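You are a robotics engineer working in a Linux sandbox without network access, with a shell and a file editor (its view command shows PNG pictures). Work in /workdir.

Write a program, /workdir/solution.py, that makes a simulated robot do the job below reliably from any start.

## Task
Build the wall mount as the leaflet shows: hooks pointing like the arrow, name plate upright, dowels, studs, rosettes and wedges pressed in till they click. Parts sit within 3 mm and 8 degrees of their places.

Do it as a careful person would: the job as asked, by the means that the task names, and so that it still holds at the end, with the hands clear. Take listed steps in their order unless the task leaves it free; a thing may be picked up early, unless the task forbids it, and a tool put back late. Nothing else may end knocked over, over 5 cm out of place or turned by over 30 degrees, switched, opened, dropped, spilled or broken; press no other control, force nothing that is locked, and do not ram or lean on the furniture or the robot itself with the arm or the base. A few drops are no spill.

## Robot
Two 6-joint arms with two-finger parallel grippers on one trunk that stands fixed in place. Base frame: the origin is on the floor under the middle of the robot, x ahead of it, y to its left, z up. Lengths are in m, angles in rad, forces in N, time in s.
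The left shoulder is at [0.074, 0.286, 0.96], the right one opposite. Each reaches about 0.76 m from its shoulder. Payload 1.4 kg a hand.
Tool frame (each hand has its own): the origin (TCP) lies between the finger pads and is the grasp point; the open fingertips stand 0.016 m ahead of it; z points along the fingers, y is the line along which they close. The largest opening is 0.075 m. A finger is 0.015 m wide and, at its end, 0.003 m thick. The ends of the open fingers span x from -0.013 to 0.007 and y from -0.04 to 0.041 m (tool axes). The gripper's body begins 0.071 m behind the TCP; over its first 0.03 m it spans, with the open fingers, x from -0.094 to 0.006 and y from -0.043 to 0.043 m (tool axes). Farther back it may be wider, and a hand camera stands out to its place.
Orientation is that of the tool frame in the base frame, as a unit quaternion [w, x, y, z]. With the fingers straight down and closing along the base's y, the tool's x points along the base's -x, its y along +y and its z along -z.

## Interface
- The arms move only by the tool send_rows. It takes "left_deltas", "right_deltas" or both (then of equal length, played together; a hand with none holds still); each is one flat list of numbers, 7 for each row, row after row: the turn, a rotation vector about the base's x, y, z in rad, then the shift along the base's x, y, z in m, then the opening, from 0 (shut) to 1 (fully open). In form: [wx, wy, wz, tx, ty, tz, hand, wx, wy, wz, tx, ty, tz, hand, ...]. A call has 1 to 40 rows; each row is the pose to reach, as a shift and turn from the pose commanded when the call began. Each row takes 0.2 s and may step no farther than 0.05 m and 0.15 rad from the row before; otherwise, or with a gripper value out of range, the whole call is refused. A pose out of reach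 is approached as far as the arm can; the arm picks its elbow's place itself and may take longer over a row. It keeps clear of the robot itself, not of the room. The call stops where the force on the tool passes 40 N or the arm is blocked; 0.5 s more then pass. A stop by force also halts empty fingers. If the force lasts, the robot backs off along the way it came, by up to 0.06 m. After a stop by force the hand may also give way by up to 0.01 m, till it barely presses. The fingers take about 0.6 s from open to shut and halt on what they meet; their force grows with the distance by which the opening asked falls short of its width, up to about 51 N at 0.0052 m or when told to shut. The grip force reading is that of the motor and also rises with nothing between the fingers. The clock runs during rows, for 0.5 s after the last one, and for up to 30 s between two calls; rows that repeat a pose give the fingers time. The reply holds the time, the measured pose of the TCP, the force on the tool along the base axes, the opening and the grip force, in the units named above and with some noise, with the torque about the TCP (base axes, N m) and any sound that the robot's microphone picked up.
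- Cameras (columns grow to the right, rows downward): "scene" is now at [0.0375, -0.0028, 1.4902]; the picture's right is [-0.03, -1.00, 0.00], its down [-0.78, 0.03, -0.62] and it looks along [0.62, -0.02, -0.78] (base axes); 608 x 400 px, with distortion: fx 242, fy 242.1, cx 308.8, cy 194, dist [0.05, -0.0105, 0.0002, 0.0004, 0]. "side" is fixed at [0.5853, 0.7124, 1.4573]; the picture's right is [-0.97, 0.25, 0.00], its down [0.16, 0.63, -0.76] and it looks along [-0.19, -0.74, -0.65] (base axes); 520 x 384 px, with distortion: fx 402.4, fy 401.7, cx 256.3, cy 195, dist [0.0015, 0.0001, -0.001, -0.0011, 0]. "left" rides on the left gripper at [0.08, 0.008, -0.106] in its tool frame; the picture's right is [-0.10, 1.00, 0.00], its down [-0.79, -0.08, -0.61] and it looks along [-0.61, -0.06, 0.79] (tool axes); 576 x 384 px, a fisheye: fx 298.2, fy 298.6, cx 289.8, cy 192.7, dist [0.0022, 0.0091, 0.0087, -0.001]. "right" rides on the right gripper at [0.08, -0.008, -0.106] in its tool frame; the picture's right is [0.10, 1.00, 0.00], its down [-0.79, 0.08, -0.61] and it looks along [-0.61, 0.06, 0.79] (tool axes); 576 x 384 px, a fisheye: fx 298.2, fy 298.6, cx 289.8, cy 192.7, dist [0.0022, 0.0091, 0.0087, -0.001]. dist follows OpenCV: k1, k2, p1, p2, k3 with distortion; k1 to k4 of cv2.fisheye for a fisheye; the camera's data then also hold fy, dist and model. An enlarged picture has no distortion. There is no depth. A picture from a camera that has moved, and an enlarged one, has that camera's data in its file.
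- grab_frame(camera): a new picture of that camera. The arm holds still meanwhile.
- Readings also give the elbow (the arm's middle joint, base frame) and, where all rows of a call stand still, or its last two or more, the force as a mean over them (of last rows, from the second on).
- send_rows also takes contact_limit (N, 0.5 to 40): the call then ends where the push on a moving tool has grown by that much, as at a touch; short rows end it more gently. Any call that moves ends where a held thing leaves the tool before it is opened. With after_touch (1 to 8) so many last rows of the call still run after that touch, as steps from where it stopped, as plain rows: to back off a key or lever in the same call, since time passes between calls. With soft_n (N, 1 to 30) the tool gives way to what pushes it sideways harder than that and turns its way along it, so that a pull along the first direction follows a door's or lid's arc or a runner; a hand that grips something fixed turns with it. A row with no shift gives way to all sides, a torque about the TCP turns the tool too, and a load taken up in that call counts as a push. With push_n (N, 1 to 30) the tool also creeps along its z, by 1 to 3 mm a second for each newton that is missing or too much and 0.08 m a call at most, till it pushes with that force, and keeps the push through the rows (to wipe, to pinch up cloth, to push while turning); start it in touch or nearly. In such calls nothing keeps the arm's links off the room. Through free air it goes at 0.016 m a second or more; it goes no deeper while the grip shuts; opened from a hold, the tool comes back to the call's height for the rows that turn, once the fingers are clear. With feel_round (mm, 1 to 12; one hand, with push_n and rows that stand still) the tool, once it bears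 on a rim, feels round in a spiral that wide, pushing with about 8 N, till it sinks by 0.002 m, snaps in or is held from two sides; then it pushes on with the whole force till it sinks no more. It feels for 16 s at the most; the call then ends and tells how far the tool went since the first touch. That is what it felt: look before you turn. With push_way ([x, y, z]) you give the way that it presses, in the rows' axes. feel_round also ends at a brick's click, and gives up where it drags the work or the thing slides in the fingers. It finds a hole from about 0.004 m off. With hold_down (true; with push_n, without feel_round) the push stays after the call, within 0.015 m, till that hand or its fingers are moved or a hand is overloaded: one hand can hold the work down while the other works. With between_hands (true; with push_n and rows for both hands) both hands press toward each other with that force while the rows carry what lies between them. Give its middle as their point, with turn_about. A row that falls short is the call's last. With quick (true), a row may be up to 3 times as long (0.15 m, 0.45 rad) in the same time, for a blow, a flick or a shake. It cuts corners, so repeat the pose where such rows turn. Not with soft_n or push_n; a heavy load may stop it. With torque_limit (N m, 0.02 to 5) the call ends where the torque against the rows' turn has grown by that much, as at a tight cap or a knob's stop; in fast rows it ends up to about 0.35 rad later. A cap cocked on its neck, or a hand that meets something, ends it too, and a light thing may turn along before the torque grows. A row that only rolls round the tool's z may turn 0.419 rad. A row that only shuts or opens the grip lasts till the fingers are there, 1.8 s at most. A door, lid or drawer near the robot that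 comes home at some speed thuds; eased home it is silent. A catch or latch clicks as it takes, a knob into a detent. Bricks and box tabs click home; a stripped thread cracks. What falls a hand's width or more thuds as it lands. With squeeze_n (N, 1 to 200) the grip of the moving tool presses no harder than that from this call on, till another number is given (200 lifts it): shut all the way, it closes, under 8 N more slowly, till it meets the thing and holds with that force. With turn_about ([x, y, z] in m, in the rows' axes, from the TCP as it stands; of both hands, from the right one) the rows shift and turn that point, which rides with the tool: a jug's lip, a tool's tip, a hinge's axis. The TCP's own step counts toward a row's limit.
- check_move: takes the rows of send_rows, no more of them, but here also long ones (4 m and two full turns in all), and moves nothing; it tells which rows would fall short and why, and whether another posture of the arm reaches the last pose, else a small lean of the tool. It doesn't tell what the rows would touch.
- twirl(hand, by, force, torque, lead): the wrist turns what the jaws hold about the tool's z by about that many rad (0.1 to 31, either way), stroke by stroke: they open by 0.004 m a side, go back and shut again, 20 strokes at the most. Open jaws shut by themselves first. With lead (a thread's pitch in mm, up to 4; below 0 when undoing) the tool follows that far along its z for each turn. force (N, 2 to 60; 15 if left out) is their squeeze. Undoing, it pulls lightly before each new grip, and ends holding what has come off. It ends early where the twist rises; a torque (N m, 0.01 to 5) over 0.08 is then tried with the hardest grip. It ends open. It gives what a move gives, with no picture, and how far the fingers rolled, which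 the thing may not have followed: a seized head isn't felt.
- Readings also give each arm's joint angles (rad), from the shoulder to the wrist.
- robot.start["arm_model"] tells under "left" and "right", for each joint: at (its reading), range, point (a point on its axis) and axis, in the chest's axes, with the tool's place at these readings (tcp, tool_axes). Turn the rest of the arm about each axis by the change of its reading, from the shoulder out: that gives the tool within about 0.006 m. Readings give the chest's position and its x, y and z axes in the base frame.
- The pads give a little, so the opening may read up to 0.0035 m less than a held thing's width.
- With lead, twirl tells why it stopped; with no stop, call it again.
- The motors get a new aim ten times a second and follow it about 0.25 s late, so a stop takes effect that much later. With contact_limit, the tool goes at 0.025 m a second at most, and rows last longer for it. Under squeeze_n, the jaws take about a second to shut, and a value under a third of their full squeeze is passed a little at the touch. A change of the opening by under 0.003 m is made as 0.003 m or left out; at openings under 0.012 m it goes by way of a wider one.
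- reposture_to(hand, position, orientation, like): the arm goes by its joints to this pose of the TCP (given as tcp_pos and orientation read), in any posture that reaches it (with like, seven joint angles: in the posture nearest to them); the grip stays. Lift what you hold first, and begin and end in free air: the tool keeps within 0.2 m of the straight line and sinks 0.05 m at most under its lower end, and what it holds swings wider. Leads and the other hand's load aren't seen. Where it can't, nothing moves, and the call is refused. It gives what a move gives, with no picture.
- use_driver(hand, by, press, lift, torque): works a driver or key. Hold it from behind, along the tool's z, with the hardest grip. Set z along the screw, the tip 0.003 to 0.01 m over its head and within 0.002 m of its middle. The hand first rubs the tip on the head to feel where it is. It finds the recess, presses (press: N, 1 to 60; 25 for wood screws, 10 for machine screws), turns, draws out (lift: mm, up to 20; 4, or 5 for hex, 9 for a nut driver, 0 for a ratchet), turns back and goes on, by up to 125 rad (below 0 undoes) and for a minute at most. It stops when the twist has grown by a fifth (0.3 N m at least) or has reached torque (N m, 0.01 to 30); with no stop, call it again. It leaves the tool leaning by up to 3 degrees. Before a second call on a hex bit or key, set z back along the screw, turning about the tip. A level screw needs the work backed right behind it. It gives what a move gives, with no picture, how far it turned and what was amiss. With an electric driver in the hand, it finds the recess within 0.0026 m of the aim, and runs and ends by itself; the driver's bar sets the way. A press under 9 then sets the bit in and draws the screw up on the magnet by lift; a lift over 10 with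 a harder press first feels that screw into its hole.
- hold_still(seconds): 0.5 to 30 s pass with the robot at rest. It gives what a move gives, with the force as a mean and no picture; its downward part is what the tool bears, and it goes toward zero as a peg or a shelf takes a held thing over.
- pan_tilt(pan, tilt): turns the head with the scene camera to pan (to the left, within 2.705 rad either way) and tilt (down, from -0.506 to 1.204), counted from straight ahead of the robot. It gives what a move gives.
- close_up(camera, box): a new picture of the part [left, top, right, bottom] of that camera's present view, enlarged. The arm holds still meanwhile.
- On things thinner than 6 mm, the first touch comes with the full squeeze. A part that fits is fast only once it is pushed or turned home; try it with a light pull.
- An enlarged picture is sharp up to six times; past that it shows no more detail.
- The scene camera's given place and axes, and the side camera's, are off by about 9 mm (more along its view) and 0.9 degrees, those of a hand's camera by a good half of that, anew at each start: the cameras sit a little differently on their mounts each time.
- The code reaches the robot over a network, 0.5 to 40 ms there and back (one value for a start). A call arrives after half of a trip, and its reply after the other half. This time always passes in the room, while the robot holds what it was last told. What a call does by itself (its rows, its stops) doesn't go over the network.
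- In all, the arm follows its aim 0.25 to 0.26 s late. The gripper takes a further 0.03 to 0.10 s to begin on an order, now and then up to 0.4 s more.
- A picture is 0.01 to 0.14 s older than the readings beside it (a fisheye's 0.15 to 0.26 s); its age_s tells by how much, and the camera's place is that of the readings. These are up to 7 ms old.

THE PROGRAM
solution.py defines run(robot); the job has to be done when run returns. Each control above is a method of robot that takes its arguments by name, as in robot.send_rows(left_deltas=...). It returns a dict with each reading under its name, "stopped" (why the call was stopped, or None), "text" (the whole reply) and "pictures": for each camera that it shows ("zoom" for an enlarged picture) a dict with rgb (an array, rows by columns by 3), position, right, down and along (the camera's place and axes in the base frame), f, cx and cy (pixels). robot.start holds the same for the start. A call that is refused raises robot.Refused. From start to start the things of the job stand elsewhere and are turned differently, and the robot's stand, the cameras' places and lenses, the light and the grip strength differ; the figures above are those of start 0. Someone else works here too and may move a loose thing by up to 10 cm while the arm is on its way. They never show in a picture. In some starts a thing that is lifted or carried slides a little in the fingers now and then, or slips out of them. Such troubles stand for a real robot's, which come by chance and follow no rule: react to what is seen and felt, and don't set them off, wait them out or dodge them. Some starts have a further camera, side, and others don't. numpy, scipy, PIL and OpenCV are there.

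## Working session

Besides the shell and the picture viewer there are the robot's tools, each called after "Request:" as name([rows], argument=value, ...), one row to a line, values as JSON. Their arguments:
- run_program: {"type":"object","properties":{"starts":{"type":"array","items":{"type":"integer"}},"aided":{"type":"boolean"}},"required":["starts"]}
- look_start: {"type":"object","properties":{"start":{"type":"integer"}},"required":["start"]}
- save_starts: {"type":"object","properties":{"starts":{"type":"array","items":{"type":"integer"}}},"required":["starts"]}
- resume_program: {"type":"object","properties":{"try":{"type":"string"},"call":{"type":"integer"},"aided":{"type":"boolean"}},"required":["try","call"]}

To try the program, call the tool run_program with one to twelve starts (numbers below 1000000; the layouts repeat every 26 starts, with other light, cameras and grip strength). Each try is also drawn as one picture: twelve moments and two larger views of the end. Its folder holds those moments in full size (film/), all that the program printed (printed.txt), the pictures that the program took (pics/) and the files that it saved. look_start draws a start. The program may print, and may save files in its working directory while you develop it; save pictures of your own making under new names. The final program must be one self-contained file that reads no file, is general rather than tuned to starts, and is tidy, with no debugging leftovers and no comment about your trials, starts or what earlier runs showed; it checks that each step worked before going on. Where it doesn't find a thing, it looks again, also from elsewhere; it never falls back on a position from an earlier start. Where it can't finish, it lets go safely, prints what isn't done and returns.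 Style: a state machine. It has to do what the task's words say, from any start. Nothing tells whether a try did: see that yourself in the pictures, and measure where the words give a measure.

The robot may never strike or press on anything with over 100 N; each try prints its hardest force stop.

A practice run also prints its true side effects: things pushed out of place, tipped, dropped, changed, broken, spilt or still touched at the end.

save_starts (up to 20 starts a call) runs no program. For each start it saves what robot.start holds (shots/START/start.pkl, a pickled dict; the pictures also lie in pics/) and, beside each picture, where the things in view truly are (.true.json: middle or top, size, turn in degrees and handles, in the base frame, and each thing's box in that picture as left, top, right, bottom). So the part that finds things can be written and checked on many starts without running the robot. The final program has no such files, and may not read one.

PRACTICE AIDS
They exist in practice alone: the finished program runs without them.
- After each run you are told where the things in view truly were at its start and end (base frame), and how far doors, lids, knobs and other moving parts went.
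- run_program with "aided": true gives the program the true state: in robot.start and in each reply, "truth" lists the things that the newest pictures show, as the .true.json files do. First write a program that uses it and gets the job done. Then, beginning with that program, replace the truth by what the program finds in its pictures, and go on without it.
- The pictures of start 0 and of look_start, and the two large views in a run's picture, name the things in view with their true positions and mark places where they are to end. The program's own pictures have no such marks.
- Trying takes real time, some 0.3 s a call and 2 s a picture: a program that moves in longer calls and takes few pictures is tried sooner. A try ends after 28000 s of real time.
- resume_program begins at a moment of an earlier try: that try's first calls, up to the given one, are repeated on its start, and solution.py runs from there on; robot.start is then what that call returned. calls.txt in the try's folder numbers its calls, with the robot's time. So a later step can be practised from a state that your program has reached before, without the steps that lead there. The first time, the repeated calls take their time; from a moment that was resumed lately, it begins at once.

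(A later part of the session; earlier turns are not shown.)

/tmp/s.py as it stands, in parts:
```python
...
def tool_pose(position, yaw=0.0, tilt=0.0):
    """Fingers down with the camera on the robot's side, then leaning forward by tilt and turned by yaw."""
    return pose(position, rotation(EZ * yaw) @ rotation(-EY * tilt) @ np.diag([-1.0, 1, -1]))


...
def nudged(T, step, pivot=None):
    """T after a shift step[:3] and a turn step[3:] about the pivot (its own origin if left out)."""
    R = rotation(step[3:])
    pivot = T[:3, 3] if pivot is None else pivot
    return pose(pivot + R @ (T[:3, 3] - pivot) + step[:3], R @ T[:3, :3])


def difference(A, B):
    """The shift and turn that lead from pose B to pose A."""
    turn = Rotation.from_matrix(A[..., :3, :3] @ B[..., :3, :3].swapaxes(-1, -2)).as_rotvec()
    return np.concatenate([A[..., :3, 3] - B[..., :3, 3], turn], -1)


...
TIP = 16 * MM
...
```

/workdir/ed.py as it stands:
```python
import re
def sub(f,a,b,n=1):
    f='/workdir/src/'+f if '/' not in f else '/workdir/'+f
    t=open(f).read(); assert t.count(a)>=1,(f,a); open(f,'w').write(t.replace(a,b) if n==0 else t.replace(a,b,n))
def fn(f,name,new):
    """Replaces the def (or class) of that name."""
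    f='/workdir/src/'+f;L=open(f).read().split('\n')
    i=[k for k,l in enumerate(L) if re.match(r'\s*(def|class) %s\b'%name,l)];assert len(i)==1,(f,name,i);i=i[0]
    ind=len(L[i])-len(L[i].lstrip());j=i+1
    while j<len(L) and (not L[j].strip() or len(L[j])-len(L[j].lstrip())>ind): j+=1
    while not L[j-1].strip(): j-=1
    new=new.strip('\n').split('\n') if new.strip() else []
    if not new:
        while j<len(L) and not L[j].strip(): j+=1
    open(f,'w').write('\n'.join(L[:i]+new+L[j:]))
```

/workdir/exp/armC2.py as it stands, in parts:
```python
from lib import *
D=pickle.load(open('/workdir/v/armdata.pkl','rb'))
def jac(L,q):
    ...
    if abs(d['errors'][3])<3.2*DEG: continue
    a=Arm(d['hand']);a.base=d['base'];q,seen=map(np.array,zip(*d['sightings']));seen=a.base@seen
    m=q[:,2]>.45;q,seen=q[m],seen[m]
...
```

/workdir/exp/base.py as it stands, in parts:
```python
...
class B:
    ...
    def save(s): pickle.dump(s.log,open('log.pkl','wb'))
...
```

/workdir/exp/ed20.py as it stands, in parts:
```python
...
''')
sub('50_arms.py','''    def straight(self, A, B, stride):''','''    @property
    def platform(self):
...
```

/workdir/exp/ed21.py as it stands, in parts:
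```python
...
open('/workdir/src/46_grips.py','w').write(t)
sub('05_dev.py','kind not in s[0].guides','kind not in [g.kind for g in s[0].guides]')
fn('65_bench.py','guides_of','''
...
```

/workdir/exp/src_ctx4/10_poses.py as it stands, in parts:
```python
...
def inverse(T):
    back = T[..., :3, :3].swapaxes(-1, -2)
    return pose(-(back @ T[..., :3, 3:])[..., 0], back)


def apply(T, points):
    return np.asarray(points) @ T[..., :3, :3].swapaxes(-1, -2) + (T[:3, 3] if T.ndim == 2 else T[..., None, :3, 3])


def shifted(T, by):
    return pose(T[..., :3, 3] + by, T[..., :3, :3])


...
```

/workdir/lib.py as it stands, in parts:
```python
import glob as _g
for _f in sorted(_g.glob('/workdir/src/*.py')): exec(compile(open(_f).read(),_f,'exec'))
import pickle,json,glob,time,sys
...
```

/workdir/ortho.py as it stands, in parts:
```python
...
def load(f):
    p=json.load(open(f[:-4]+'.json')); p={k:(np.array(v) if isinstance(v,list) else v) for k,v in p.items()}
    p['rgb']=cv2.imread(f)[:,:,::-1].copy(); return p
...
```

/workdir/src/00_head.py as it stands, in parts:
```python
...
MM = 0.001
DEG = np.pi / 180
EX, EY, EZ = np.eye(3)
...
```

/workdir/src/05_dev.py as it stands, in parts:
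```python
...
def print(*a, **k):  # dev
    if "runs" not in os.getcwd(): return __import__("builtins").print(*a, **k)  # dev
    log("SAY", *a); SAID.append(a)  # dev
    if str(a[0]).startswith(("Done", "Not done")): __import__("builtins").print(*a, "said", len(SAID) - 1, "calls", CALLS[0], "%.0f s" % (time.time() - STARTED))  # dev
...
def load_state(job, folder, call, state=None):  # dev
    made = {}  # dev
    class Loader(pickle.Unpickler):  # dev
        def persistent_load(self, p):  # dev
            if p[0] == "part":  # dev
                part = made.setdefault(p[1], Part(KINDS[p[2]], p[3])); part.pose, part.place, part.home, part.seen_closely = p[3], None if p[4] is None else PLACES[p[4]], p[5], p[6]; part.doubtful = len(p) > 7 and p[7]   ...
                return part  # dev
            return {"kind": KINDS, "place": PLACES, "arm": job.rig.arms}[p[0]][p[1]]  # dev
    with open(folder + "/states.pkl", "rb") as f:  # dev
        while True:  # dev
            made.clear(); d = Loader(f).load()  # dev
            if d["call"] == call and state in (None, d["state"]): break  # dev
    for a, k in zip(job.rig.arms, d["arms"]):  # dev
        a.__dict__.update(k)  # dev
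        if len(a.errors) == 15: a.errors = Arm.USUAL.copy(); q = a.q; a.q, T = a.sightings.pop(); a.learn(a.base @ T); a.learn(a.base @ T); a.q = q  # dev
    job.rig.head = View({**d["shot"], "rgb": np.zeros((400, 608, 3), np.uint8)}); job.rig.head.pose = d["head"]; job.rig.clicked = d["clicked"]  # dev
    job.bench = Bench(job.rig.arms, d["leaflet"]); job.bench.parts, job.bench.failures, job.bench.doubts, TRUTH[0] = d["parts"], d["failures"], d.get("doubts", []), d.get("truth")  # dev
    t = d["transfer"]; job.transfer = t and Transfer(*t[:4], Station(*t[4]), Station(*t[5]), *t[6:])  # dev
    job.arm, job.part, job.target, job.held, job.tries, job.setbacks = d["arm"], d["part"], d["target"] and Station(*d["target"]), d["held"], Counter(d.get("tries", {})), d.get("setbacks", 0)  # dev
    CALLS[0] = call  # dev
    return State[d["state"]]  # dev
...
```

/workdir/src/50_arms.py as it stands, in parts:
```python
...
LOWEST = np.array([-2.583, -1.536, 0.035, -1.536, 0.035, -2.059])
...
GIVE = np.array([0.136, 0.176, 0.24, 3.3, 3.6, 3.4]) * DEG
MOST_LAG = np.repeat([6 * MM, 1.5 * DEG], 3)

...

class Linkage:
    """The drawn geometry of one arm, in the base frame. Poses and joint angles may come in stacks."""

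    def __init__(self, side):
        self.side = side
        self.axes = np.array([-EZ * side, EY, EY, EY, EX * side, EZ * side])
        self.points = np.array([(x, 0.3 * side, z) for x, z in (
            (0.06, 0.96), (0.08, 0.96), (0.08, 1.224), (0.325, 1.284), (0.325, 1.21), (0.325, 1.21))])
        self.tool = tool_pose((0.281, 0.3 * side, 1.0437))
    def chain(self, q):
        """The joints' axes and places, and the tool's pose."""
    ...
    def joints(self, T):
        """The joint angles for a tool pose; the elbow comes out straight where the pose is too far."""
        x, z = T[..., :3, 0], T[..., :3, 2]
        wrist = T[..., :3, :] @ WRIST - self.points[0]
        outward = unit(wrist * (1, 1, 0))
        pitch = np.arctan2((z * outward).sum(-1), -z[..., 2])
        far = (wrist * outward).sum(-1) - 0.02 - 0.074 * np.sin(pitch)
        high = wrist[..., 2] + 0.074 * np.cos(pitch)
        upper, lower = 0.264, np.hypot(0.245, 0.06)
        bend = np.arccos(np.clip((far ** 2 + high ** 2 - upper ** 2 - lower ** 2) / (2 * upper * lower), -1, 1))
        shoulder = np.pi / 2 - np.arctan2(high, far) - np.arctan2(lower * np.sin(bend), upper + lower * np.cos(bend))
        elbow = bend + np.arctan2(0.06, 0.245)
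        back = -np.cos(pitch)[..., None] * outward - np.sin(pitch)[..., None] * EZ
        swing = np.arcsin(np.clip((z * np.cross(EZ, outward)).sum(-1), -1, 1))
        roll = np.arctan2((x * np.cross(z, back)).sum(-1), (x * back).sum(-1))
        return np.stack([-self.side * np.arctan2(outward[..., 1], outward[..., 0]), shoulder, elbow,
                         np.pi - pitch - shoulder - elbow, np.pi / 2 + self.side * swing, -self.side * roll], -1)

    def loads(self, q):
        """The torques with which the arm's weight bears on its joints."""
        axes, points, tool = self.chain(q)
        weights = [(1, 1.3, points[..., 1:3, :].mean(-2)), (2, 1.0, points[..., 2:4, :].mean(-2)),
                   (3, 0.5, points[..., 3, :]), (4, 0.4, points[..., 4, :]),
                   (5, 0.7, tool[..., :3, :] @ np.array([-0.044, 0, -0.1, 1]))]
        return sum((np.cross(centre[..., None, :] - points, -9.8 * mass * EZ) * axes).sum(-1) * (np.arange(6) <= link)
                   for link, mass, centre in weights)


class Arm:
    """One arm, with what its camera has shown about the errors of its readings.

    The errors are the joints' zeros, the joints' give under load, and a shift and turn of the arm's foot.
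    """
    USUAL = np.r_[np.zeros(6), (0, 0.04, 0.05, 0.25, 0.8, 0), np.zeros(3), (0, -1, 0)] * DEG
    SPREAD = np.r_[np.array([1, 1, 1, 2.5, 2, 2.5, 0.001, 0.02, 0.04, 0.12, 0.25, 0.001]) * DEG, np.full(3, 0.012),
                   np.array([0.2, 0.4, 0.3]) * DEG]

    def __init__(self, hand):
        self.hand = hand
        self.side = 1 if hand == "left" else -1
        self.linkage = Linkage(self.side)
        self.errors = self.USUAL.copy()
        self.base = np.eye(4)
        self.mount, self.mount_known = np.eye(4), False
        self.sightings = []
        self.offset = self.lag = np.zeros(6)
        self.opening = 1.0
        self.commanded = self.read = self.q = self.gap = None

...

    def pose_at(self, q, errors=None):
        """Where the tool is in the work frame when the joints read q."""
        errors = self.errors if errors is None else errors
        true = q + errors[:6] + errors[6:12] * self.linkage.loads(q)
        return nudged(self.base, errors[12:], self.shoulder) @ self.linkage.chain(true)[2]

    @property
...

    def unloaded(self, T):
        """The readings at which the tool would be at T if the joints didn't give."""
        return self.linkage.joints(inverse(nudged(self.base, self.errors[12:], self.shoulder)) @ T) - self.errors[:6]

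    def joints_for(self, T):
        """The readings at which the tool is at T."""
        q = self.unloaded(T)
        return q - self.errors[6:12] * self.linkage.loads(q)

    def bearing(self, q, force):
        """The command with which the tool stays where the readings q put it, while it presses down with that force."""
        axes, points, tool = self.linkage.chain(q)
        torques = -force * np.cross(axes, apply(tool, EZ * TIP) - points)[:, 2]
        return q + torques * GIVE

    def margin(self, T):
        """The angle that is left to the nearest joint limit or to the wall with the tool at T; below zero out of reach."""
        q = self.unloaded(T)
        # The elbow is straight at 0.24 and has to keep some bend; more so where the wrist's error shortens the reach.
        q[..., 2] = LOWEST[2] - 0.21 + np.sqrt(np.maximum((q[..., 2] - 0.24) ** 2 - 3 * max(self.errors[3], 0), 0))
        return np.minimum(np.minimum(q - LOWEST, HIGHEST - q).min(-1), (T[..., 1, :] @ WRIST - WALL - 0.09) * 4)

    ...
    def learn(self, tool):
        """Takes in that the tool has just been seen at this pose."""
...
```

```bash
cd /workdir; cat src/58_planning.py
```

```text
# ---------------------------------------------------------------- planning

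# From roomy to tight: the play of each open finger, the room at its side in mm, the room below it, and the cost.
ROOMS = ((7 * MM, 4, 2.5 * MM, 0.0), (4.5 * MM, 2, 1.5 * MM, 0.35), (2.5 * MM, 1, 0.7 * MM, 1.1),
         (2 * MM, 0, 0.0, 4.0))
# How unsure it is to put a part down in each of its rests for a new grip; None where that isn't done.
UNSURE = {DOWEL: (0.3, 0.5), BATTEN: (0.2, None, None), PLATE: (0.2, None, None, 1.0, 1.0), STUD: (None, 0.8, 0.8),
          ROSETTE: (0.3, 0.3, 0.6, 0.6), HOOK: (0.2, 0.3, 0.3, 0.3, None, None), WEDGE: (0.9, 0.3, 1.5, None)}

# A part is let go this far over the ground if the fingers reach below it.
DROP_HEIGHT = 6 * MM

Station = namedtuple("Station", "pose tool play place")
Transfer = namedtuple("Transfer", "arm part width retreat source target cost")


class Surroundings:
    """The things that a hand has to keep clear of, and the tool poses at which something has gone wrong."""

    def __init__(self, relief, failures=()):
        self.relief, self.failures = relief, failures
        self.grown = [relief.grown(side) for _, side, _, _ in ROOMS]

    def room(self, tools, widths, retreats):
        """For each tool pose, the first of ROOMS that it has, also on its way back; len(ROOMS) if none."""
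        def clear(chosen, k, points, shares):
            for share in shares:
                poses = (tools[chosen] @ pose(np.outer(retreats[chosen], -EZ * share))).astype(np.float32)
                chosen = chosen[self.grown[k].clearance(apply(poses, points)) > ROOMS[k][2]]
            return chosen

        found = np.full(len(tools), len(ROOMS))
        for width in np.unique(widths):
            chosen = np.flatnonzero((widths == width) & (self.grown[0].clearance(wrist_points(tools)) > 0))
            for k in reversed(range(len(ROOMS))):
                gap = round((width + 2 * ROOMS[k][0]) / MM)
                chosen = clear(chosen, k, finger_points(gap, round(width / MM)), (0, 0.5, 1))
                if k >= 2:
                    chosen = clear(chosen, 0 if k == 2 else k, body_points(gap + (6 if k == 2 else 0)), (0, 1))
                found[chosen] = k
        return found

    def drawbacks(self, tools, points):
        """What it costs at each tool pose that the camera doesn't see these points, that it is too low to see the
        tray well, or that the pose has failed before."""
        eyes = tools[:, :3] @ CAMERA
        costs = 1 - self.relief.openness(eyes, points[::len(points) // 9 + 1]) + 25 * np.maximum(0.06 - eyes[:, 2], 0)
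        for failure in self.failures:
            near = np.flatnonzero(np.linalg.norm(tools[:, :3, 3] - failure[:3, 3], axis=1) < 0.03)
            if len(near):
                far, turn = apart(tools[near], failure)
                costs[near] += 1.5 * np.exp(-(far / 0.015) ** 2 - (turn / 0.3) ** 2)
        return costs

    def free_spots(self, radius, count, highest):
        """Level spots up to that height with that much room around them, roomiest first, as (x, y, z)."""
        heights = self.relief.heights[::2, ::2]
        level = (cv2.dilate(heights, None) - cv2.erode(heights, None) < MM) & (heights < highest + MM)
        x, y = np.moveaxis(np.moveaxis(np.indices(heights.shape), 0, -1) * 2 * MM + Relief.CORNER, -1, 0)
        level &= (x > MAT[0]) & (x < MAT[1]) & (np.abs(y) < MAT[2] + 0.1)
        room = cv2.distanceTransform(level.astype(np.uint8), cv2.DIST_L2, 3) * 2 * MM
        merit = np.where(room > radius, np.minimum(room, radius + 0.02) - 0.04 * np.hypot(x + 0.1, y) + 1, 0)
        spots = []
        while len(spots) < count and merit.max() > 0:
            best = np.unravel_index(merit.argmax(), merit.shape)
            spots.append((x[best], y[best], heights[best]))
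            merit[np.hypot(x - x[best], y - y[best]) < 0.06] = 0
        return spots


def strain(arm, tools):
    """The cost of each tool pose for an arm: infinite out of reach, and rising toward the joints' limits."""
    margin = arm.margin(tools)
    return np.where(margin > 0.06, 0.5 * np.maximum(1 - margin / 0.4, 0) ** 2 + 5 * np.maximum(0.18 - margin, 0), np.inf)


class Stop:
    """A pose of a part, with what it costs each arm to hold it there in each grip."""

    def __init__(self, kind, grips, T, arms, toll=0.0, place=None, rise=0.02, floor=TABLE):
        poses = alike(kind, T)
        self.kind, self.pose, self.toll, self.place, self.grips = kind, T, toll, place, grips
        up = poses[:, 2, :3]
        level = (np.abs(up @ grips.poses[:, :3, 1].T) < 0.52) & (up @ grips.poses[:, :3, 2].T < -0.4)
        which, self.grip = np.nonzero(level)
        self.poses = poses[which]
        self.tools = self.poses @ grips.poses[self.grip]
        self.keep((self.tools[:, 2, :3] @ GRIPPER_CORNERS.T).min(1) + self.tools[:, 2, 3] > floor + 0.7 * MM)
        self.costs = np.array([np.maximum(strain(arm, self.tools), strain(arm, shifted(self.tools, EZ * rise)))
                               for arm in arms]) + 0.3 * (1 - self.tools[:, 2, 2] ** 2) * (2 if place else 1)
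        self.rooms = None
        self.tabulate()

    def keep(self, chosen):
        self.grip, self.poses, self.tools = self.grip[chosen], self.poses[chosen], self.tools[chosen]

    def tabulate(self):
        reached = np.isfinite(self.costs).any(0)
        self.keep(reached)
        self.costs = self.costs[:, reached]
        self.rooms = None if self.rooms is None else self.rooms[reached]
        self.table = np.full((len(self.costs), len(self.grips.poses)), np.inf, np.float32)
        for row, costs in zip(self.table, self.costs):
            np.minimum.at(row, self.grip, costs)

    def check(self, surroundings):
        """Adds what the things around cost; until then, the costs are hopeful."""
        self.rooms = surroundings.room(self.tools, self.grips.widths[self.grip], self.grips.retreats[self.grip])
        self.costs = self.costs + np.array([room[3] for room in ROOMS] + [np.inf])[self.rooms]
        self.tabulate()
        self.costs += 0.6 * surroundings.drawbacks(self.tools, apply(self.pose, self.kind.shape.skin))
        self.tabulate()

    def station(self, arm_index, grip):
        best = np.where(self.grip == grip, self.costs[arm_index], np.inf).argmin()
        return Station(self.poses[best], self.tools[best], ROOMS[self.rooms[best]][0], self.place)


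def stops_between(kind, grips, arms, surroundings, on_board=True, drop=0.0):
    """The poses in which a part may be let go, so far over the ground, to be taken anew; a pale one would hardly
    show on the board."""
    highest = BOARD if on_board and kind.colour != "pale" else 0
    stops = [Stop(kind, grips, T, arms, 0.4, floor=T[2, 3]) for T in kind.seats
             if surroundings.relief.clearance(apply(T, kind.shape.skin)) > -MM]
    for rest, toll in zip(kind.rests, UNSURE[kind]):
        if toll is not None:
            radius = np.linalg.norm(apply(rest.pose, kind.shape.corners)[:, :2], axis=1).max()
            for spot in surroundings.free_spots(min(radius, 0.045) + 8 * MM, 12, highest):
                for yaw in np.arange(0, max(rest.period, 0.1) - 0.01, np.pi / 6):
                    T = flat_pose(*spot, yaw) @ rest.pose
                    if surroundings.grown[0].clearance(apply(T, kind.shape.skin)) > -MM:
                        stops.append(Stop(kind, grips, shifted(T, EZ * drop), arms, toll, floor=spot[2]))
    return stops


def stops_at(places, grips, arms):
    """The poses in which a part may be let go at these places; short of home, it has to be pressed afterwards."""
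    return [Stop(place.kind, grips, shifted(place.pose, EZ * short), arms, 0.8 * (short > 0) + short * 90, place,
                 place.travel + 5 * MM - short)
            for place in places for short in np.arange(0, place.travel - 4 * MM if place.clicks else MM, 3 * MM)]


def cheapest_route(start, stops, goals, surroundings, most):
    """The cost and the legs (arm's index, grip, stop, next stop) of the best way to a goal in so many legs at most."""
    weakness, nodes = start.grips.weakness + 1, [start, *stops, *goals]
    tolls = np.array([node.toll for node in nodes], np.float32)
    tables = np.array([node.table for node in nodes]).reshape(len(nodes), -1)
    while True:
        left = np.where(np.arange(len(nodes)) > len(stops), tolls, np.inf)
        choices = []
        for _ in range(most):
            ahead = np.flatnonzero(np.isfinite(left))
            onward = tables[ahead] + left[ahead, None]
            totals = tables + (onward.min(0, initial=np.inf) + np.tile(weakness, 2)).astype(np.float32)
            choices.append((totals.argmin(1), ahead[onward.argmin(0)] if len(ahead) else None))
            left = np.where(np.arange(len(nodes)) > len(stops), tolls, totals.min(1) + tolls)
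        if not np.isfinite(left[0]):
            return np.inf, []
        legs, visited = [], [0]
        for holds, targets in reversed(choices):
            if visited[-1] <= len(stops):
                hold = holds[visited[-1]]
                legs.append((*divmod(hold, len(weakness)), nodes[visited[-1]], nodes[targets[hold]]))
                visited.append(targets[hold])
        unchecked = [k for k in set(visited) if nodes[k].rooms is None]
        if not unchecked:
            return left[0], legs
        for k in unchecked:
            nodes[k].check(surroundings)
            tables[k] = nodes[k].table.ravel()


def plan_transfer(part, places, arms, surroundings, most):
    """The first leg of the best way to bring a part to one of the places, or off the board if none are given."""
    kind, grips, sunk = part.kind, grips_of(part.kind), -surroundings.relief.grown(-1).clearance(part.skin)
    if kind in (BATTEN, PLATE) and not lies_level(part):
        grips = also_askew(grips)
    start = Stop(kind, grips, shifted(part.pose, EZ * sunk * (MM < sunk < 3.5 * MM)), arms)
    start.check(surroundings)
    if not len(start.tools):
        return None
    stops = stops_between(kind, grips, arms, surroundings) if most > 1 and places else []
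    goals = stops_at(places, grips, arms) if places else stops_between(kind, grips, arms, surroundings, on_board=False)
    cost, legs = cheapest_route(start, stops, goals, surroundings, most)
    if not legs and most > 1 and not lies_level(part):
        cost, legs = cheapest_route(start, [], stops_between(kind, grips, arms, surroundings, False, DROP_HEIGHT), surroundings, 1)
        cost += 9
    if not legs:
        return None
    log("route", kind.name, cost, [(int(a), (t.pose[:3, 3] / MM).round().tolist(), round(float(t.pose[2, 2]), 1)) for a, _, _, t in legs])  # dev
    arm, grip, source, target = legs[0]
    return Transfer(arms[arm], part, grips.widths[grip], grips.retreats[grip],
                    source.station(arm, grip), target.station(arm, grip), cost)


def plan_release(transfer, held, places, surroundings):
    """Where to let go of a part that lies in the tool frame at held: at one of the places, else on a free spot."""
    kind, arms = transfer.part.kind, [transfer.arm]
    grips = SimpleNamespace(poses=inverse(held)[None], widths=np.array([transfer.width]),
                            retreats=np.array([transfer.retreat]))
    for drop in (None, 0.0, DROP_HEIGHT):
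        stops = stops_at(places, grips, arms) if drop is None else stops_between(kind, grips, arms, surroundings, drop=drop)
        stops = [stop for stop in stops if len(stop.tools)]
        for stop in stops:
            stop.check(surroundings)
        best = min(stops, key=lambda stop: stop.toll + stop.table.min(), default=None)
        if best and len(best.tools):
            return best.station(0, 0)
    return None


def cheapest_pose(arms, tools, costs):
    """The arm and the tool pose with the least of these costs; None if all are infinite."""
    arm, best = np.unravel_index(costs.argmin(), costs.shape)
    return (arms[arm], tools[best]) if np.isfinite(costs[arm, best]) else None


def plan_look(part, arms, surroundings):
    """The arm and the tool pose from which its camera sees a part best; None if there is none."""
    yaws, tilts, backs = box_corners(np.arange(-150, 151, 15) * DEG, np.arange(-20, 61, 10) * DEG, (0.075, 0.11, 0.15)).T
    tools = np.array([tool_pose(part.middle, yaw, tilt) @ pose((-0.015, 0, -back))
                      for yaw, tilt, back in zip(yaws, tilts, backs)])
    costs = np.array([strain(arm, tools) for arm in arms]) + tilts ** 2 + 6 * backs
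    clear = np.minimum(*map(surroundings.grown[0].clearance, (apply(tools, hand_points(FULL_GAP)), wrist_points(tools))))
    return cheapest_pose(arms, tools, np.where(clear > 0.015, costs + 2 * surroundings.drawbacks(tools, part.skin), np.inf))


@functools.lru_cache(maxsize=None)
def touching_poses(yaws):
    """Tool poses in which the shut fingers have their lowest spot at the origin."""
    tools = []
    for yaw, tilt, lean in itertools.product(yaws, range(-30, 56, 5), range(-45, 46, 5)):
        T = tool_pose((0, 0, 0), yaw * DEG, tilt * DEG) @ pose(R=rotation(EX * lean * DEG))
        if T[2, 2] < -0.55:
            corners = apply(T, box_corners((FINGER[0, 1], FINGER_EDGE), (-3 * MM, 3 * MM), [TIP]))
            lowness = np.exp((corners[:, 2].min() - corners[:, 2]) / MM)
            tools.append(shifted(T, -np.average(corners, 0, lowness)))
    return np.array(tools)


def plan_touch(spot, arms, surroundings, yaws=range(-150, 151, 15), stroke=np.zeros(3), beside=None):
    """The arm and the tool pose with which the shut fingers touch a spot and can go on by the stroke; None if none can.

    Beside is the relief of a thing that they have to come down past.
    """
    tools = shifted(touching_poses(yaws), spot)
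    shifts = np.linspace(0, stroke, 4 if stroke.any() else 1)
    costs = np.array([np.max([strain(arm, shifted(tools, by)) for by in (*shifts, EZ * 0.02)], axis=0) for arm in arms])
    fingers, body = finger_points(0, 0), body_points(0)
    keep = np.isfinite(costs).any(0) & (beside is None or beside.clearance(apply(tools, fingers)) > 0)
    tools, costs = tools[keep], costs[:, keep]
    if not keep.any():
        return None
    costs += 2 * (1 - tools[:, 2, 2] ** 2) + 0.1 * (tools[:, 0, 0] + 1) + 0.3 * surroundings.drawbacks(tools, spot[None])
    ways = [shifted(tools, by).astype(np.float32) for by in shifts]
    bodies = [surroundings.grown[0].clearance(apply(way, body)) for way in ways]
    tolls = np.full(len(tools), np.inf)
    for grown, (_, _, below, toll) in reversed(list(zip(surroundings.grown, ROOMS))):
        tolls[np.min(bodies + [grown.clearance(apply(way, fingers)) for way in ways], axis=0) > below] = toll
    return cheapest_pose(arms, tools, costs + tolls)


def plan_shove(part, arms, surroundings):
    """The arm, the tool pose, the stroke and the downward force with which the shut fingers move a part to where it is
    easier to take; None if they can't. They push it from the side where there is room, else they draw it by its top."""
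    kind, skin, relief = part.kind, part.skin, surroundings.relief
    low, high = skin[:, 2].min(), skin[:, 2].max()
    crowding = Relief(cv2.GaussianBlur(np.maximum(relief.heights - np.float32(low), 0), (0, 0), 25))

    def cost(stroke):
        T = shifted(part.pose, stroke - EZ * max(relief.clearance(skin + stroke), 0))
        end, stop = part.middle + stroke, Stop(kind, grips_of(kind), T, arms)
        stop.check(surroundings)
        remoteness = np.abs(end[:2] - (-0.12, 0)) @ (16, 8)
        return min(stop.table.min(), 4) + 100 * (crowding.at(end) + overhang(kind, T, relief)) + remoteness

    least = min(relief.clearance(skin), 0) - 1.5 * MM
    strokes = sorted((stroke for length in (0.015, 0.035, 0.06) for stroke in drum(0, 0, length, [0])
                      if relief.clearance(skin + np.linspace(stroke / 12, stroke, 12)[:, None]).min() > least
                      and part.middle[0] + stroke[0] > min(MAT[0] + 0.03, part.middle[0] - MM)), key=cost)
    beside = Relief().plus(shapes_of([part])).grown(2)
    for stroke, gap in itertools.product(strokes[:20], (7 * MM, 14 * MM)):
        way, offsets = unit(stroke), (skin - part.middle) * (1, 1, 0)
        back = gap - (offsets @ way)[np.abs(offsets @ np.cross(EZ, way)) < 5 * MM].min()
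        spot = part.middle - way * back
        spot[2] = max(surroundings.grown[2].at(spot) + 2.6 * MM, low + 2.6 * MM, high - 8 * MM)
        tried = any(np.linalg.norm(apply(T, EZ * TIP) - spot) < 0.012 for T in surroundings.failures)
        if spot[2] < high - 2 * MM and not tried:
            found = plan_touch(spot, arms, surroundings, stroke=stroke + way * (gap - 3 * MM), beside=beside)
            if found:
                return *found, stroke + way * (gap - 3 * MM), 0
    top = skin[(skin[:, 2] - np.linalg.norm((skin - part.middle)[:, :2], axis=1)).argmax()]
    for stroke in strokes[:4]:
        found = plan_touch(top, arms, surroundings, stroke=stroke)
        if found:
            return *found, stroke, 6
    return None
```

```bash
cd /workdir; cat > exp/armC3.py <<'E'
from lib import *
D=pickle.load(open('/workdir/v/armdata.pkl','rb'))
def jac(L,q):
    axes,points,tool=L.chain(q)
    return np.concatenate([np.cross(axes,tool[...,None,:3,3]-points),axes],-1).swapaxes(-1,-2)
def model(a,q,x):
    e=Arm.USUAL+x[:18]*Arm.SPREAD
    d=e[:6]+e[6:12]*a.linkage.loads(q)
    c=x[18:21]*.03
    J=jac(a.linkage,q)
    d=d+np.linalg.inv(J)@np.r_[c,0,0,0]
    return nudged(a.base,e[12:],a.shoulder)@a.linkage.chain(q+d)[2]
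noise=np.repeat([0.7*MM,0.15*DEG],3)
R=[]
for d in D:
    if len(d['sightings'])<60: continue
    a=Arm(d['hand']);a.base=d['base'];q,seen=map(np.array,zip(*d['sightings']));seen=a.base@seen
    m=q[:,2]>.5;q,seen=q[m],seen[m]
    def mis(x):
        off=difference(seen,model(a,q,x))/noise
        return np.r_[(off/(1+(off/3)**2)**.25).ravel(),x]
    r=least_squares(mis,np.r_[(d['errors']-Arm.USUAL)/Arm.SPREAD,0,0,0],max_nfev=25)
    e=Arm.USUAL+r.x[:18]*Arm.SPREAD; cov=np.linalg.inv(r.jac.T@r.jac)
    R.append(np.r_[a.side,e,r.x[18:]*.03,np.sqrt(np.diag(cov))[18:]*.03])
R=np.array(R);np.save('/workdir/v/armC.npy',R)
E
timeout 570 ./py exp/armC3.py; cat > exp/armC4.py <<'E'
from lib import *
R=np.load('/workdir/v/armC.npy');s=R[:,0];e=R[:,1:19];c=R[:,19:22]
print('sd c',R[:,22:].mean(0)/MM,'n',len(R))
print('mean',e[:,:12].mean(0)/DEG,e[:,12:15].mean(0)/MM,e[:,15:].mean(0)/DEG);print('sd',e[:,:12].std(0)/DEG,e[:,12:15].std(0)/MM,e[:,15:].std(0)/DEG)
cm=c*np.c_[np.ones(len(s)),s,np.ones(len(s))]
X=np.c_[e[:,:6]/DEG,np.ones(len(s))]
for k in range(3):
    w,*_=np.linalg.lstsq(X,cm[:,k]/MM,rcond=None);print(k,w.round(2),(cm[:,k]/MM).std(),(cm[:,k]/MM-X@w).std())
L=Linkage(1)
for p,t in (((.35,.25,.9),0),((.27,.2,1.0),0),((.4,.2,.85),.3)):
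    q=L.joints(tool_pose(p,0,t));axes,points,tool=L.chain(q);print(-np.cross(axes,tool[:3,3]-points).T*DEG/MM)
E
./py exp/armC4.py
```

```text
sd c [1.9632 2.8278 5.4972] n 61
mean [ 0.0262  0.2008  0.0731  0.6358 -0.0517 -0.2403 -0.      0.0375  0.045   0.3291  0.9225 -0.    ] [1.3118 1.8175 1.4045] [-0.0359 -0.9144 -0.0116]
sd [0.6563 0.2759 0.276  2.1302 1.4566 1.9628 0.     0.0075 0.02   0.0991 0.2301 0.    ] [14.8938  7.6835 10.9263] [0.1938 0.2791 0.0594]
0 [ 3.18 13.59 -3.65 -0.81 -1.93  0.2  -1.95] 9.902144479710447 8.594853855635924
1 [-0.05  1.54 -2.77  0.27 -1.46  0.29  1.45] 5.775782570100899 5.067609242472606
2 [ 2.51 -2.49 13.3  -0.12  0.87 -1.66 -3.39] 11.335250024822113 9.523246205709905
[[ 0.8727  1.0357  5.399   4.1478 -0.4297 -0.    ]
 [ 5.0615 -0.155  -0.8082 -0.6209 -2.8705  0.7679]
 [ 0.      4.7858  3.4572 -0.7595  0.1137  0.    ]]
[[ 1.7453 -0.6496  3.6377  3.9025 -1.0633 -0.    ]
 [ 3.6652  0.2557 -1.4322 -1.5364 -2.7007  0.7679]
 [ 0.      3.7007  3.6787 -0.7146  0.2813  0.    ]]
[[ 1.7453  1.8387  6.0254  4.0589 -0.8275  0.    ]
 [ 5.9341 -0.5523 -1.81   -1.2193 -2.7899  0.7679]
 [ 0.      5.8363  4.38    0.4857 -0.0342  0.    ]]
```

```bash
cd /workdir; cp -r src exp/src_032; cat > /tmp/e.py <<'E'
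import sys; sys.path.insert(0,'/workdir')
from ed import *
sub('50_arms.py','''MOST_LAG = ''','''# The elbow's angle at which the arm is straight, and the turns of the joints that bend it most cheaply.
STRAIGHT = np.arctan2(0.06, 0.245)
BENDING = np.array([0, -0.5, 1, -0.5, 0, 0])
MOST_LAG = ''')
sub('50_arms.py','elbow = bend + np.arctan2(0.06, 0.245)','elbow = bend + STRAIGHT')
sub('50_arms.py','''    def loads(self, q):''','''    def moves(self, q):
        """The shift and turn of the tool for a small turn of each joint."""
        axes, points, tool = self.chain(q)
        return np.concatenate([np.cross(axes, tool[..., None, :3, 3] - points), axes], -1)

    def loads(self, q):''')
sub('50_arms.py','''    The errors are the joints' zeros, the joints' give under load, and a shift and turn of the arm's foot.
    """
    USUAL = np.r_[np.zeros(6), (0, 0.04, 0.05, 0.25, 0.8, 0), np.zeros(3), (0, -1, 0)] * DEG
    SPREAD = np.r_[np.array([1, 1, 1, 2.5, 2, 2.5, 0.001, 0.02, 0.04, 0.12, 0.25, 0.001]) * DEG, np.full(3, 0.012),
                   np.array([0.2, 0.4, 0.3]) * DEG]
''','''    The errors are the joints' zeros, the joints' give under load, a shift and turn of the arm's foot, and a shift
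    of the tool that the joints are set to make so that it stays about where it is read in spite of their zeros.
    """
    USUAL = np.r_[np.zeros(6), (0, 0.04, 0.05, 0.3, 0.9, 0), np.zeros(3), (0, -1, 0), np.zeros(3)] * DEG
    SPREAD = np.r_[np.array([1, 1, 1, 2.5, 2, 2.5, 0.001, 0.02, 0.04, 0.12, 0.25, 0.001]) * DEG, np.full(3, 0.012),
                   np.array([0.2, 0.4, 0.3]) * DEG, np.full(3, 0.004)]
''')
sub('50_arms.py','''        self.errors = self.USUAL.copy()
''','''        self.levers = self.linkage.moves(self.linkage.joints(tool_pose((0.35, 0.25 * self.side, 0.9))))[:, :3]
        self.errors = self.USUAL.copy()
''')
sub('50_arms.py','''    def pose_at(self, q, errors=None):
        """Where the tool is in the work frame when the joints read q."""
        errors = self.errors if errors is None else errors
        true = q + errors[:6] + errors[6:12] * self.linkage.loads(q)
        return nudged(self.base, errors[12:], self.shoulder) @ self.linkage.chain(true)[2]
''','''    def foot(self, errors):
        return nudged(self.base, errors[12:18], self.shoulder)

    def set_shift(self, errors):
        return errors[18:] - errors[:6] @ self.levers

    def pose_at(self, q, errors=None):
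        """Where the tool is in the work frame when the joints read q."""
        errors = self.errors if errors is None else errors
        shifting = self.set_shift(errors) @ np.linalg.inv(self.linkage.moves(bent(q, 0.25)))[..., :3, :]
        true = q + errors[:6] + errors[6:12] * self.linkage.loads(q) + shifting
        return self.foot(errors) @ self.linkage.chain(true)[2]
''')
sub('50_arms.py','''    def unloaded(self, T):
        """The readings at which the tool would be at T if the joints didn't give."""
        return self.linkage.joints(inverse(nudged(self.base, self.errors[12:], self.shoulder)) @ T) - self.errors[:6]

    def joints_for(self, T):
        """The readings at which the tool is at T."""
        q = self.unloaded(T)
        return q - self.errors[6:12] * self.linkage.loads(q)
''','''    def rough_joints(self, T):
        """About the readings at which the tool would be at T if the joints didn't give."""
        T = shifted(inverse(self.foot(self.errors)) @ T, -self.set_shift(self.errors))
        return self.linkage.joints(T) - self.errors[:6]

    @property
    def least_bend(self):
        """The elbow's bend below which the set shift takes more from the reach than the elbow adds to it."""
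        return np.sqrt(abs(self.set_shift(self.errors)[0]) / 0.129)

    def joints_for(self, T):
        """The readings at which the tool is at T."""
        wanted = self.rough_joints(T)
        q = bent(wanted - self.errors[6:12] * self.linkage.loads(wanted), 1.4 * self.least_bend)
        for _ in range(3):
            q = bent(q + wanted - self.rough_joints(self.pose_at(q)), 1.15 * self.least_bend + 0.03)
        return q
''')
sub('50_arms.py','''        q = self.unloaded(T)
        # The elbow is straight at 0.24 and has to keep some bend; more so where the wrist's error shortens the reach.
        q[..., 2] = LOWEST[2] - 0.21 + np.sqrt(np.maximum((q[..., 2] - 0.24) ** 2 - 3 * max(self.errors[3], 0), 0))
''','''        q = self.rough_joints(T)
        q[..., 2] = LOWEST[2] - 0.21 + np.sqrt(np.maximum((q[..., 2] - STRAIGHT) ** 2 - 2 * self.least_bend ** 2, 0))
''')
sub('50_arms.py','''        axes, points, tool = self.linkage.chain(q)
        torques = -force * np.cross(axes, apply(tool, EZ * TIP) - points)[:, 2]
''','''        axes, points, tool = self.linkage.chain(q)
        torques = -force * np.cross(axes, apply(tool, EZ * TIP) - points)[:, 2]
''')
sub('50_arms.py','''class Linkage:''','''def bent(q, least):
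    """These joint angles, with the elbow bent by that much at the least."""
    return q + np.maximum(STRAIGHT + least - q[..., 2:3], 0) * BENDING


class Linkage:''')
sub('05_dev.py','if len(a.errors) == 15: a.errors = Arm.USUAL.copy(); q = a.q; a.q, T = a.sightings.pop(); a.learn(a.base @ T); a.learn(a.base @ T); a.q = q','if len(a.errors) != 21 and a.sightings: a.errors = Arm.USUAL.copy(); q = a.q; a.q, T = a.sightings.pop(); a.learn(a.base @ T); a.sightings.pop(); a.learn(a.base @ T); a.q = q')
E
python3 /tmp/e.py; grep -n "unloaded\|errors\[" src/*.py | grep -v 50_arms; cat src/10_poses.py
```

```text
# ---------------------------------------------------------------- poses

def unit(v):
    v = np.asarray(v, float)
    return v / np.maximum(np.linalg.norm(v, axis=-1, keepdims=True), 1e-12)


def rotation(vector):
    vector = np.asarray(vector, float)
    return cv2.Rodrigues(vector)[0] if vector.ndim == 1 else Rotation.from_rotvec(vector).as_matrix()


def pose(position=(0, 0, 0), R=np.eye(3)):
    T = np.zeros(np.broadcast_shapes(np.shape(position)[:-1], R.shape[:-2]) + (4, 4))
    T[..., :3, :3], T[..., :3, 3], T[..., 3, 3] = R, position, 1
    return T


def flat_pose(x, y, z, yaw=0.0):
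    return pose((x, y, z), rotation(EZ * yaw))


def tool_pose(position, yaw=0.0, tilt=0.0):
    """Fingers down with the camera on the robot's side, then leaning forward by tilt and turned by yaw."""
    return pose(position, rotation(EZ * yaw) @ rotation(-EY * tilt) @ np.diag([-1.0, 1, -1]))


def inverse(T):
    back = T[..., :3, :3].swapaxes(-1, -2)
    return pose(-(back @ T[..., :3, 3:])[..., 0], back)


def apply(T, points):
    return np.asarray(points) @ T[..., :3, :3].swapaxes(-1, -2) + (T[:3, 3] if T.ndim == 2 else T[..., None, :3, 3])


def shifted(T, by):
    return pose(T[..., :3, 3] + by, T[..., :3, :3])


def nudged(T, step, pivot=None):
    """T after a shift step[:3] and a turn step[3:] about the pivot (its own origin if left out)."""
    R = rotation(step[3:])
    pivot = T[:3, 3] if pivot is None else pivot
    return pose(pivot + R @ (T[:3, 3] - pivot) + step[:3], R @ T[:3, :3])


def difference(A, B):
    """The shift and turn that lead from pose B to pose A."""
    turn = Rotation.from_matrix(A[..., :3, :3] @ B[..., :3, :3].swapaxes(-1, -2)).as_rotvec()
    return np.concatenate([A[..., :3, 3] - B[..., :3, 3], turn], -1)


def apart(A, B):
    """The distance and the angle between two poses."""
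    step = difference(A, B)
    return np.linalg.norm(step[..., :3], axis=-1), np.linalg.norm(step[..., 3:], axis=-1)


def between(A, B, share):
    return nudged(A, difference(B, A) * share)


def yaw_of(T):
    return np.arctan2(T[1, 0], T[0, 0])


def wrapped(angle):
    return (angle + np.pi) % (2 * np.pi) - np.pi
```

```bash
cd /workdir; cat > exp/armC5.py <<'E'
from lib import *
D=pickle.load(open('/workdir/v/armdata.pkl','rb'))
R=[]
for d in D[::1]:
    if d['run'][:3] not in ('021','022','033') or len(d['sightings'])<45: continue
    a=Arm(d['hand']);a.base=d['base'];res=[];t=time.process_time()
    for k,(q,T) in enumerate(d['sightings'][:60]):
        a.q=q
        if k>=5: res.append(np.r_[difference(a.base@T,a.pose_at(q))[:3]/MM,q[2]])
        if k<12 or k%3==0: a.learn(a.base@T)
        else: a.sightings.append((q,T))
    res=np.array(res);n=np.linalg.norm(res[:,:3],axis=1)
    Q=np.array([s[0] for s in d['sightings']]);Ts=a.pose_at(Q);ok=a.margin(Ts)>.05
    rt=np.abs(difference(a.pose_at(a.joints_for(Ts)),Ts))[ok]
    R.append((n[:6].max(),np.sqrt((n**2).mean()),n.max()))
    print(d['run'],d['hand'],'e3 %.1f'%(a.errors[3]/DEG),'first %.1f rms %.2f max %.1f'%R[-1],'roundtrip %.2f'%(rt[:,:3].max()/MM),'lost',(a.margin(Ts)<.06).sum(),'%.1fs'%(time.process_time()-t))
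print(np.mean(R,0))
E
(timeout 570 ./py exp/armC5.py > /tmp/new.txt &) ; mkdir -p /tmp/old; sed 's#/workdir/src/#/workdir/exp/src_032/#' lib.py > /tmp/old/lib.py; cp exp/armC5.py /tmp/old/; cd /tmp/old; OMP_NUM_THREADS=1 timeout 570 python3 armC5.py > /tmp/old.txt; sleep 45; paste -d'|' /tmp/old.txt <(cut -d' ' -f3- /tmp/new.txt)
```

```text
021_start63 right e3 -0.4 first 2.3 rms 1.27 max 2.3 roundtrip 0.03 lost 0 6.2s|
021_start64 right e3 -0.2 first 2.5 rms 1.36 max 2.7 roundtrip 0.03 lost 0 5.1s|
021_start65 left e3 0.4 first 1.4 rms 1.45 max 2.6 roundtrip 0.05 lost 0 5.4s|
021_start65 right e3 3.5 first 3.1 rms 1.59 max 3.1 roundtrip 0.03 lost 2 5.4s|
021_start67 left e3 -0.0 first 1.5 rms 1.04 max 2.1 roundtrip 0.03 lost 2 4.6s|
021_start67 right e3 3.4 first 2.7 rms 1.46 max 2.7 roundtrip 0.02 lost 0 5.5s|
021_start68 left e3 -3.0 first 1.9 rms 1.19 max 2.1 roundtrip 0.05 lost 0 6.6s|
021_start68 right e3 -3.2 first 2.3 rms 1.26 max 2.3 roundtrip 0.03 lost 0 5.8s|
021_start69 left e3 4.1 first 3.0 rms 1.48 max 3.1 roundtrip 0.04 lost 0 6.8s|
021_start69 right e3 0.1 first 2.5 rms 1.32 max 2.5 roundtrip 0.02 lost 0 5.5s|
021_start70 left e3 0.5 first 1.3 rms 0.97 max 1.8 roundtrip 0.03 lost 1 5.8s|
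021_start70 right e3 3.0 first 2.7 rms 1.36 max 2.7 roundtrip 0.05 lost 0 5.1s|
022_start78 left e3 -0.4 first 1.8 rms 1.18 max 2.1 roundtrip 0.02 lost 0 3.9s|
022_start78 right e3 1.2 first 2.8 rms 1.63 max 3.0 roundtrip 0.04 lost 0 4.7s|
022_start79 left e3 2.9 first 2.2 rms 1.41 max 3.0 roundtrip 0.04 lost 0 4.4s|
022_start79 right e3 1.2 first 2.1 rms 1.14 max 2.7 roundtrip 0.06 lost 0 5.4s|
022_start82 left e3 3.0 first 1.5 rms 1.45 max 3.3 roundtrip 0.05 lost 1 5.5s|
022_start82 right e3 2.0 first 2.4 rms 1.59 max 2.8 roundtrip 0.02 lost 0 4.7s|
022_start83 left e3 -1.3 first 2.4 rms 1.23 max 3.1 roundtrip 0.03 lost 0 5.6s|
022_start83 right e3 -2.8 first 2.9 rms 1.52 max 3.2 roundtrip 0.04 lost 0 4.4s|
022_start87 left e3 0.8 first 1.5 rms 1.11 max 1.9 roundtrip 0.03 lost 0 4.3s|
022_start87 right e3 5.6 first 3.0 rms 1.98 max 3.6 roundtrip 0.05 lost 1 5.7s|
022_start88 left e3 3.6 first 2.5 rms 1.56 max 2.8 roundtrip 0.05 lost 0 5.4s|
022_start88 right e3 3.8 first 2.9 rms 1.62 max 2.9 roundtrip 0.09 lost 0 5.4s|
022_start92 left e3 0.6 first 1.7 rms 1.17 max 2.3 roundtrip 0.05 lost 0 4.2s|
022_start92 right e3 1.2 first 2.5 rms 1.57 max 3.0 roundtrip 0.03 lost 0 4.2s|
033_start20 left e3 -0.2 first 2.4 rms 1.55 max 2.9 roundtrip 0.04 lost 0 5.1s|
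033_start20 right e3 -1.5 first 2.2 rms 1.23 max 2.2 roundtrip 0.03 lost 0 4.6s|
033_start21 left e3 4.6 first 3.5 rms 1.87 max 4.0 roundtrip 0.04 lost 5 5.0s|
033_start21 right e3 0.3 first 1.5 rms 1.30 max 2.8 roundtrip 0.03 lost 0 4.4s|
033_start22 left e3 -1.8 first 2.7 rms 1.39 max 2.8 roundtrip 0.04 lost 0 4.9s|
033_start22 right e3 3.3 first 2.8 rms 1.52 max 2.8 roundtrip 0.04 lost 0 5.3s|
033_start23 right e3 -1.1 first 2.2 rms 1.27 max 2.5 roundtrip 0.05 lost 0 4.8s|
033_start24 left e3 1.8 first 2.5 rms 1.28 max 2.5 roundtrip 0.03 lost 0 4.8s|
033_start24 right e3 -2.4 first 1.8 rms 1.28 max 2.5 roundtrip 0.03 lost 1 4.7s|
033_start25 left e3 3.9 first 2.9 rms 1.40 max 2.9 roundtrip 0.01 lost 0 6.3s|
033_start25 right e3 -5.4 first 2.9 rms 3.08 max 13.3 roundtrip 0.08 lost 1 6.0s|
[2.3533 1.4353 2.9979]|
```

```bash
cd /workdir; sleep 30; cat /tmp/new.txt; ps aux | grep armC5 | head -3; free -m
```

```text
agent    16012  0.0  0.0   7696  3164 ?        S    17:21   0:00 timeout 570 ./py exp/armC5.py
agent    16039  0.0  0.0   4320  2668 ?        S    17:26   0:00 grep armC5
               total        used        free      shared  buff/cache   available
Mem:            3984         494        3317          13         461        3490
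Swap:              0           0           0
```

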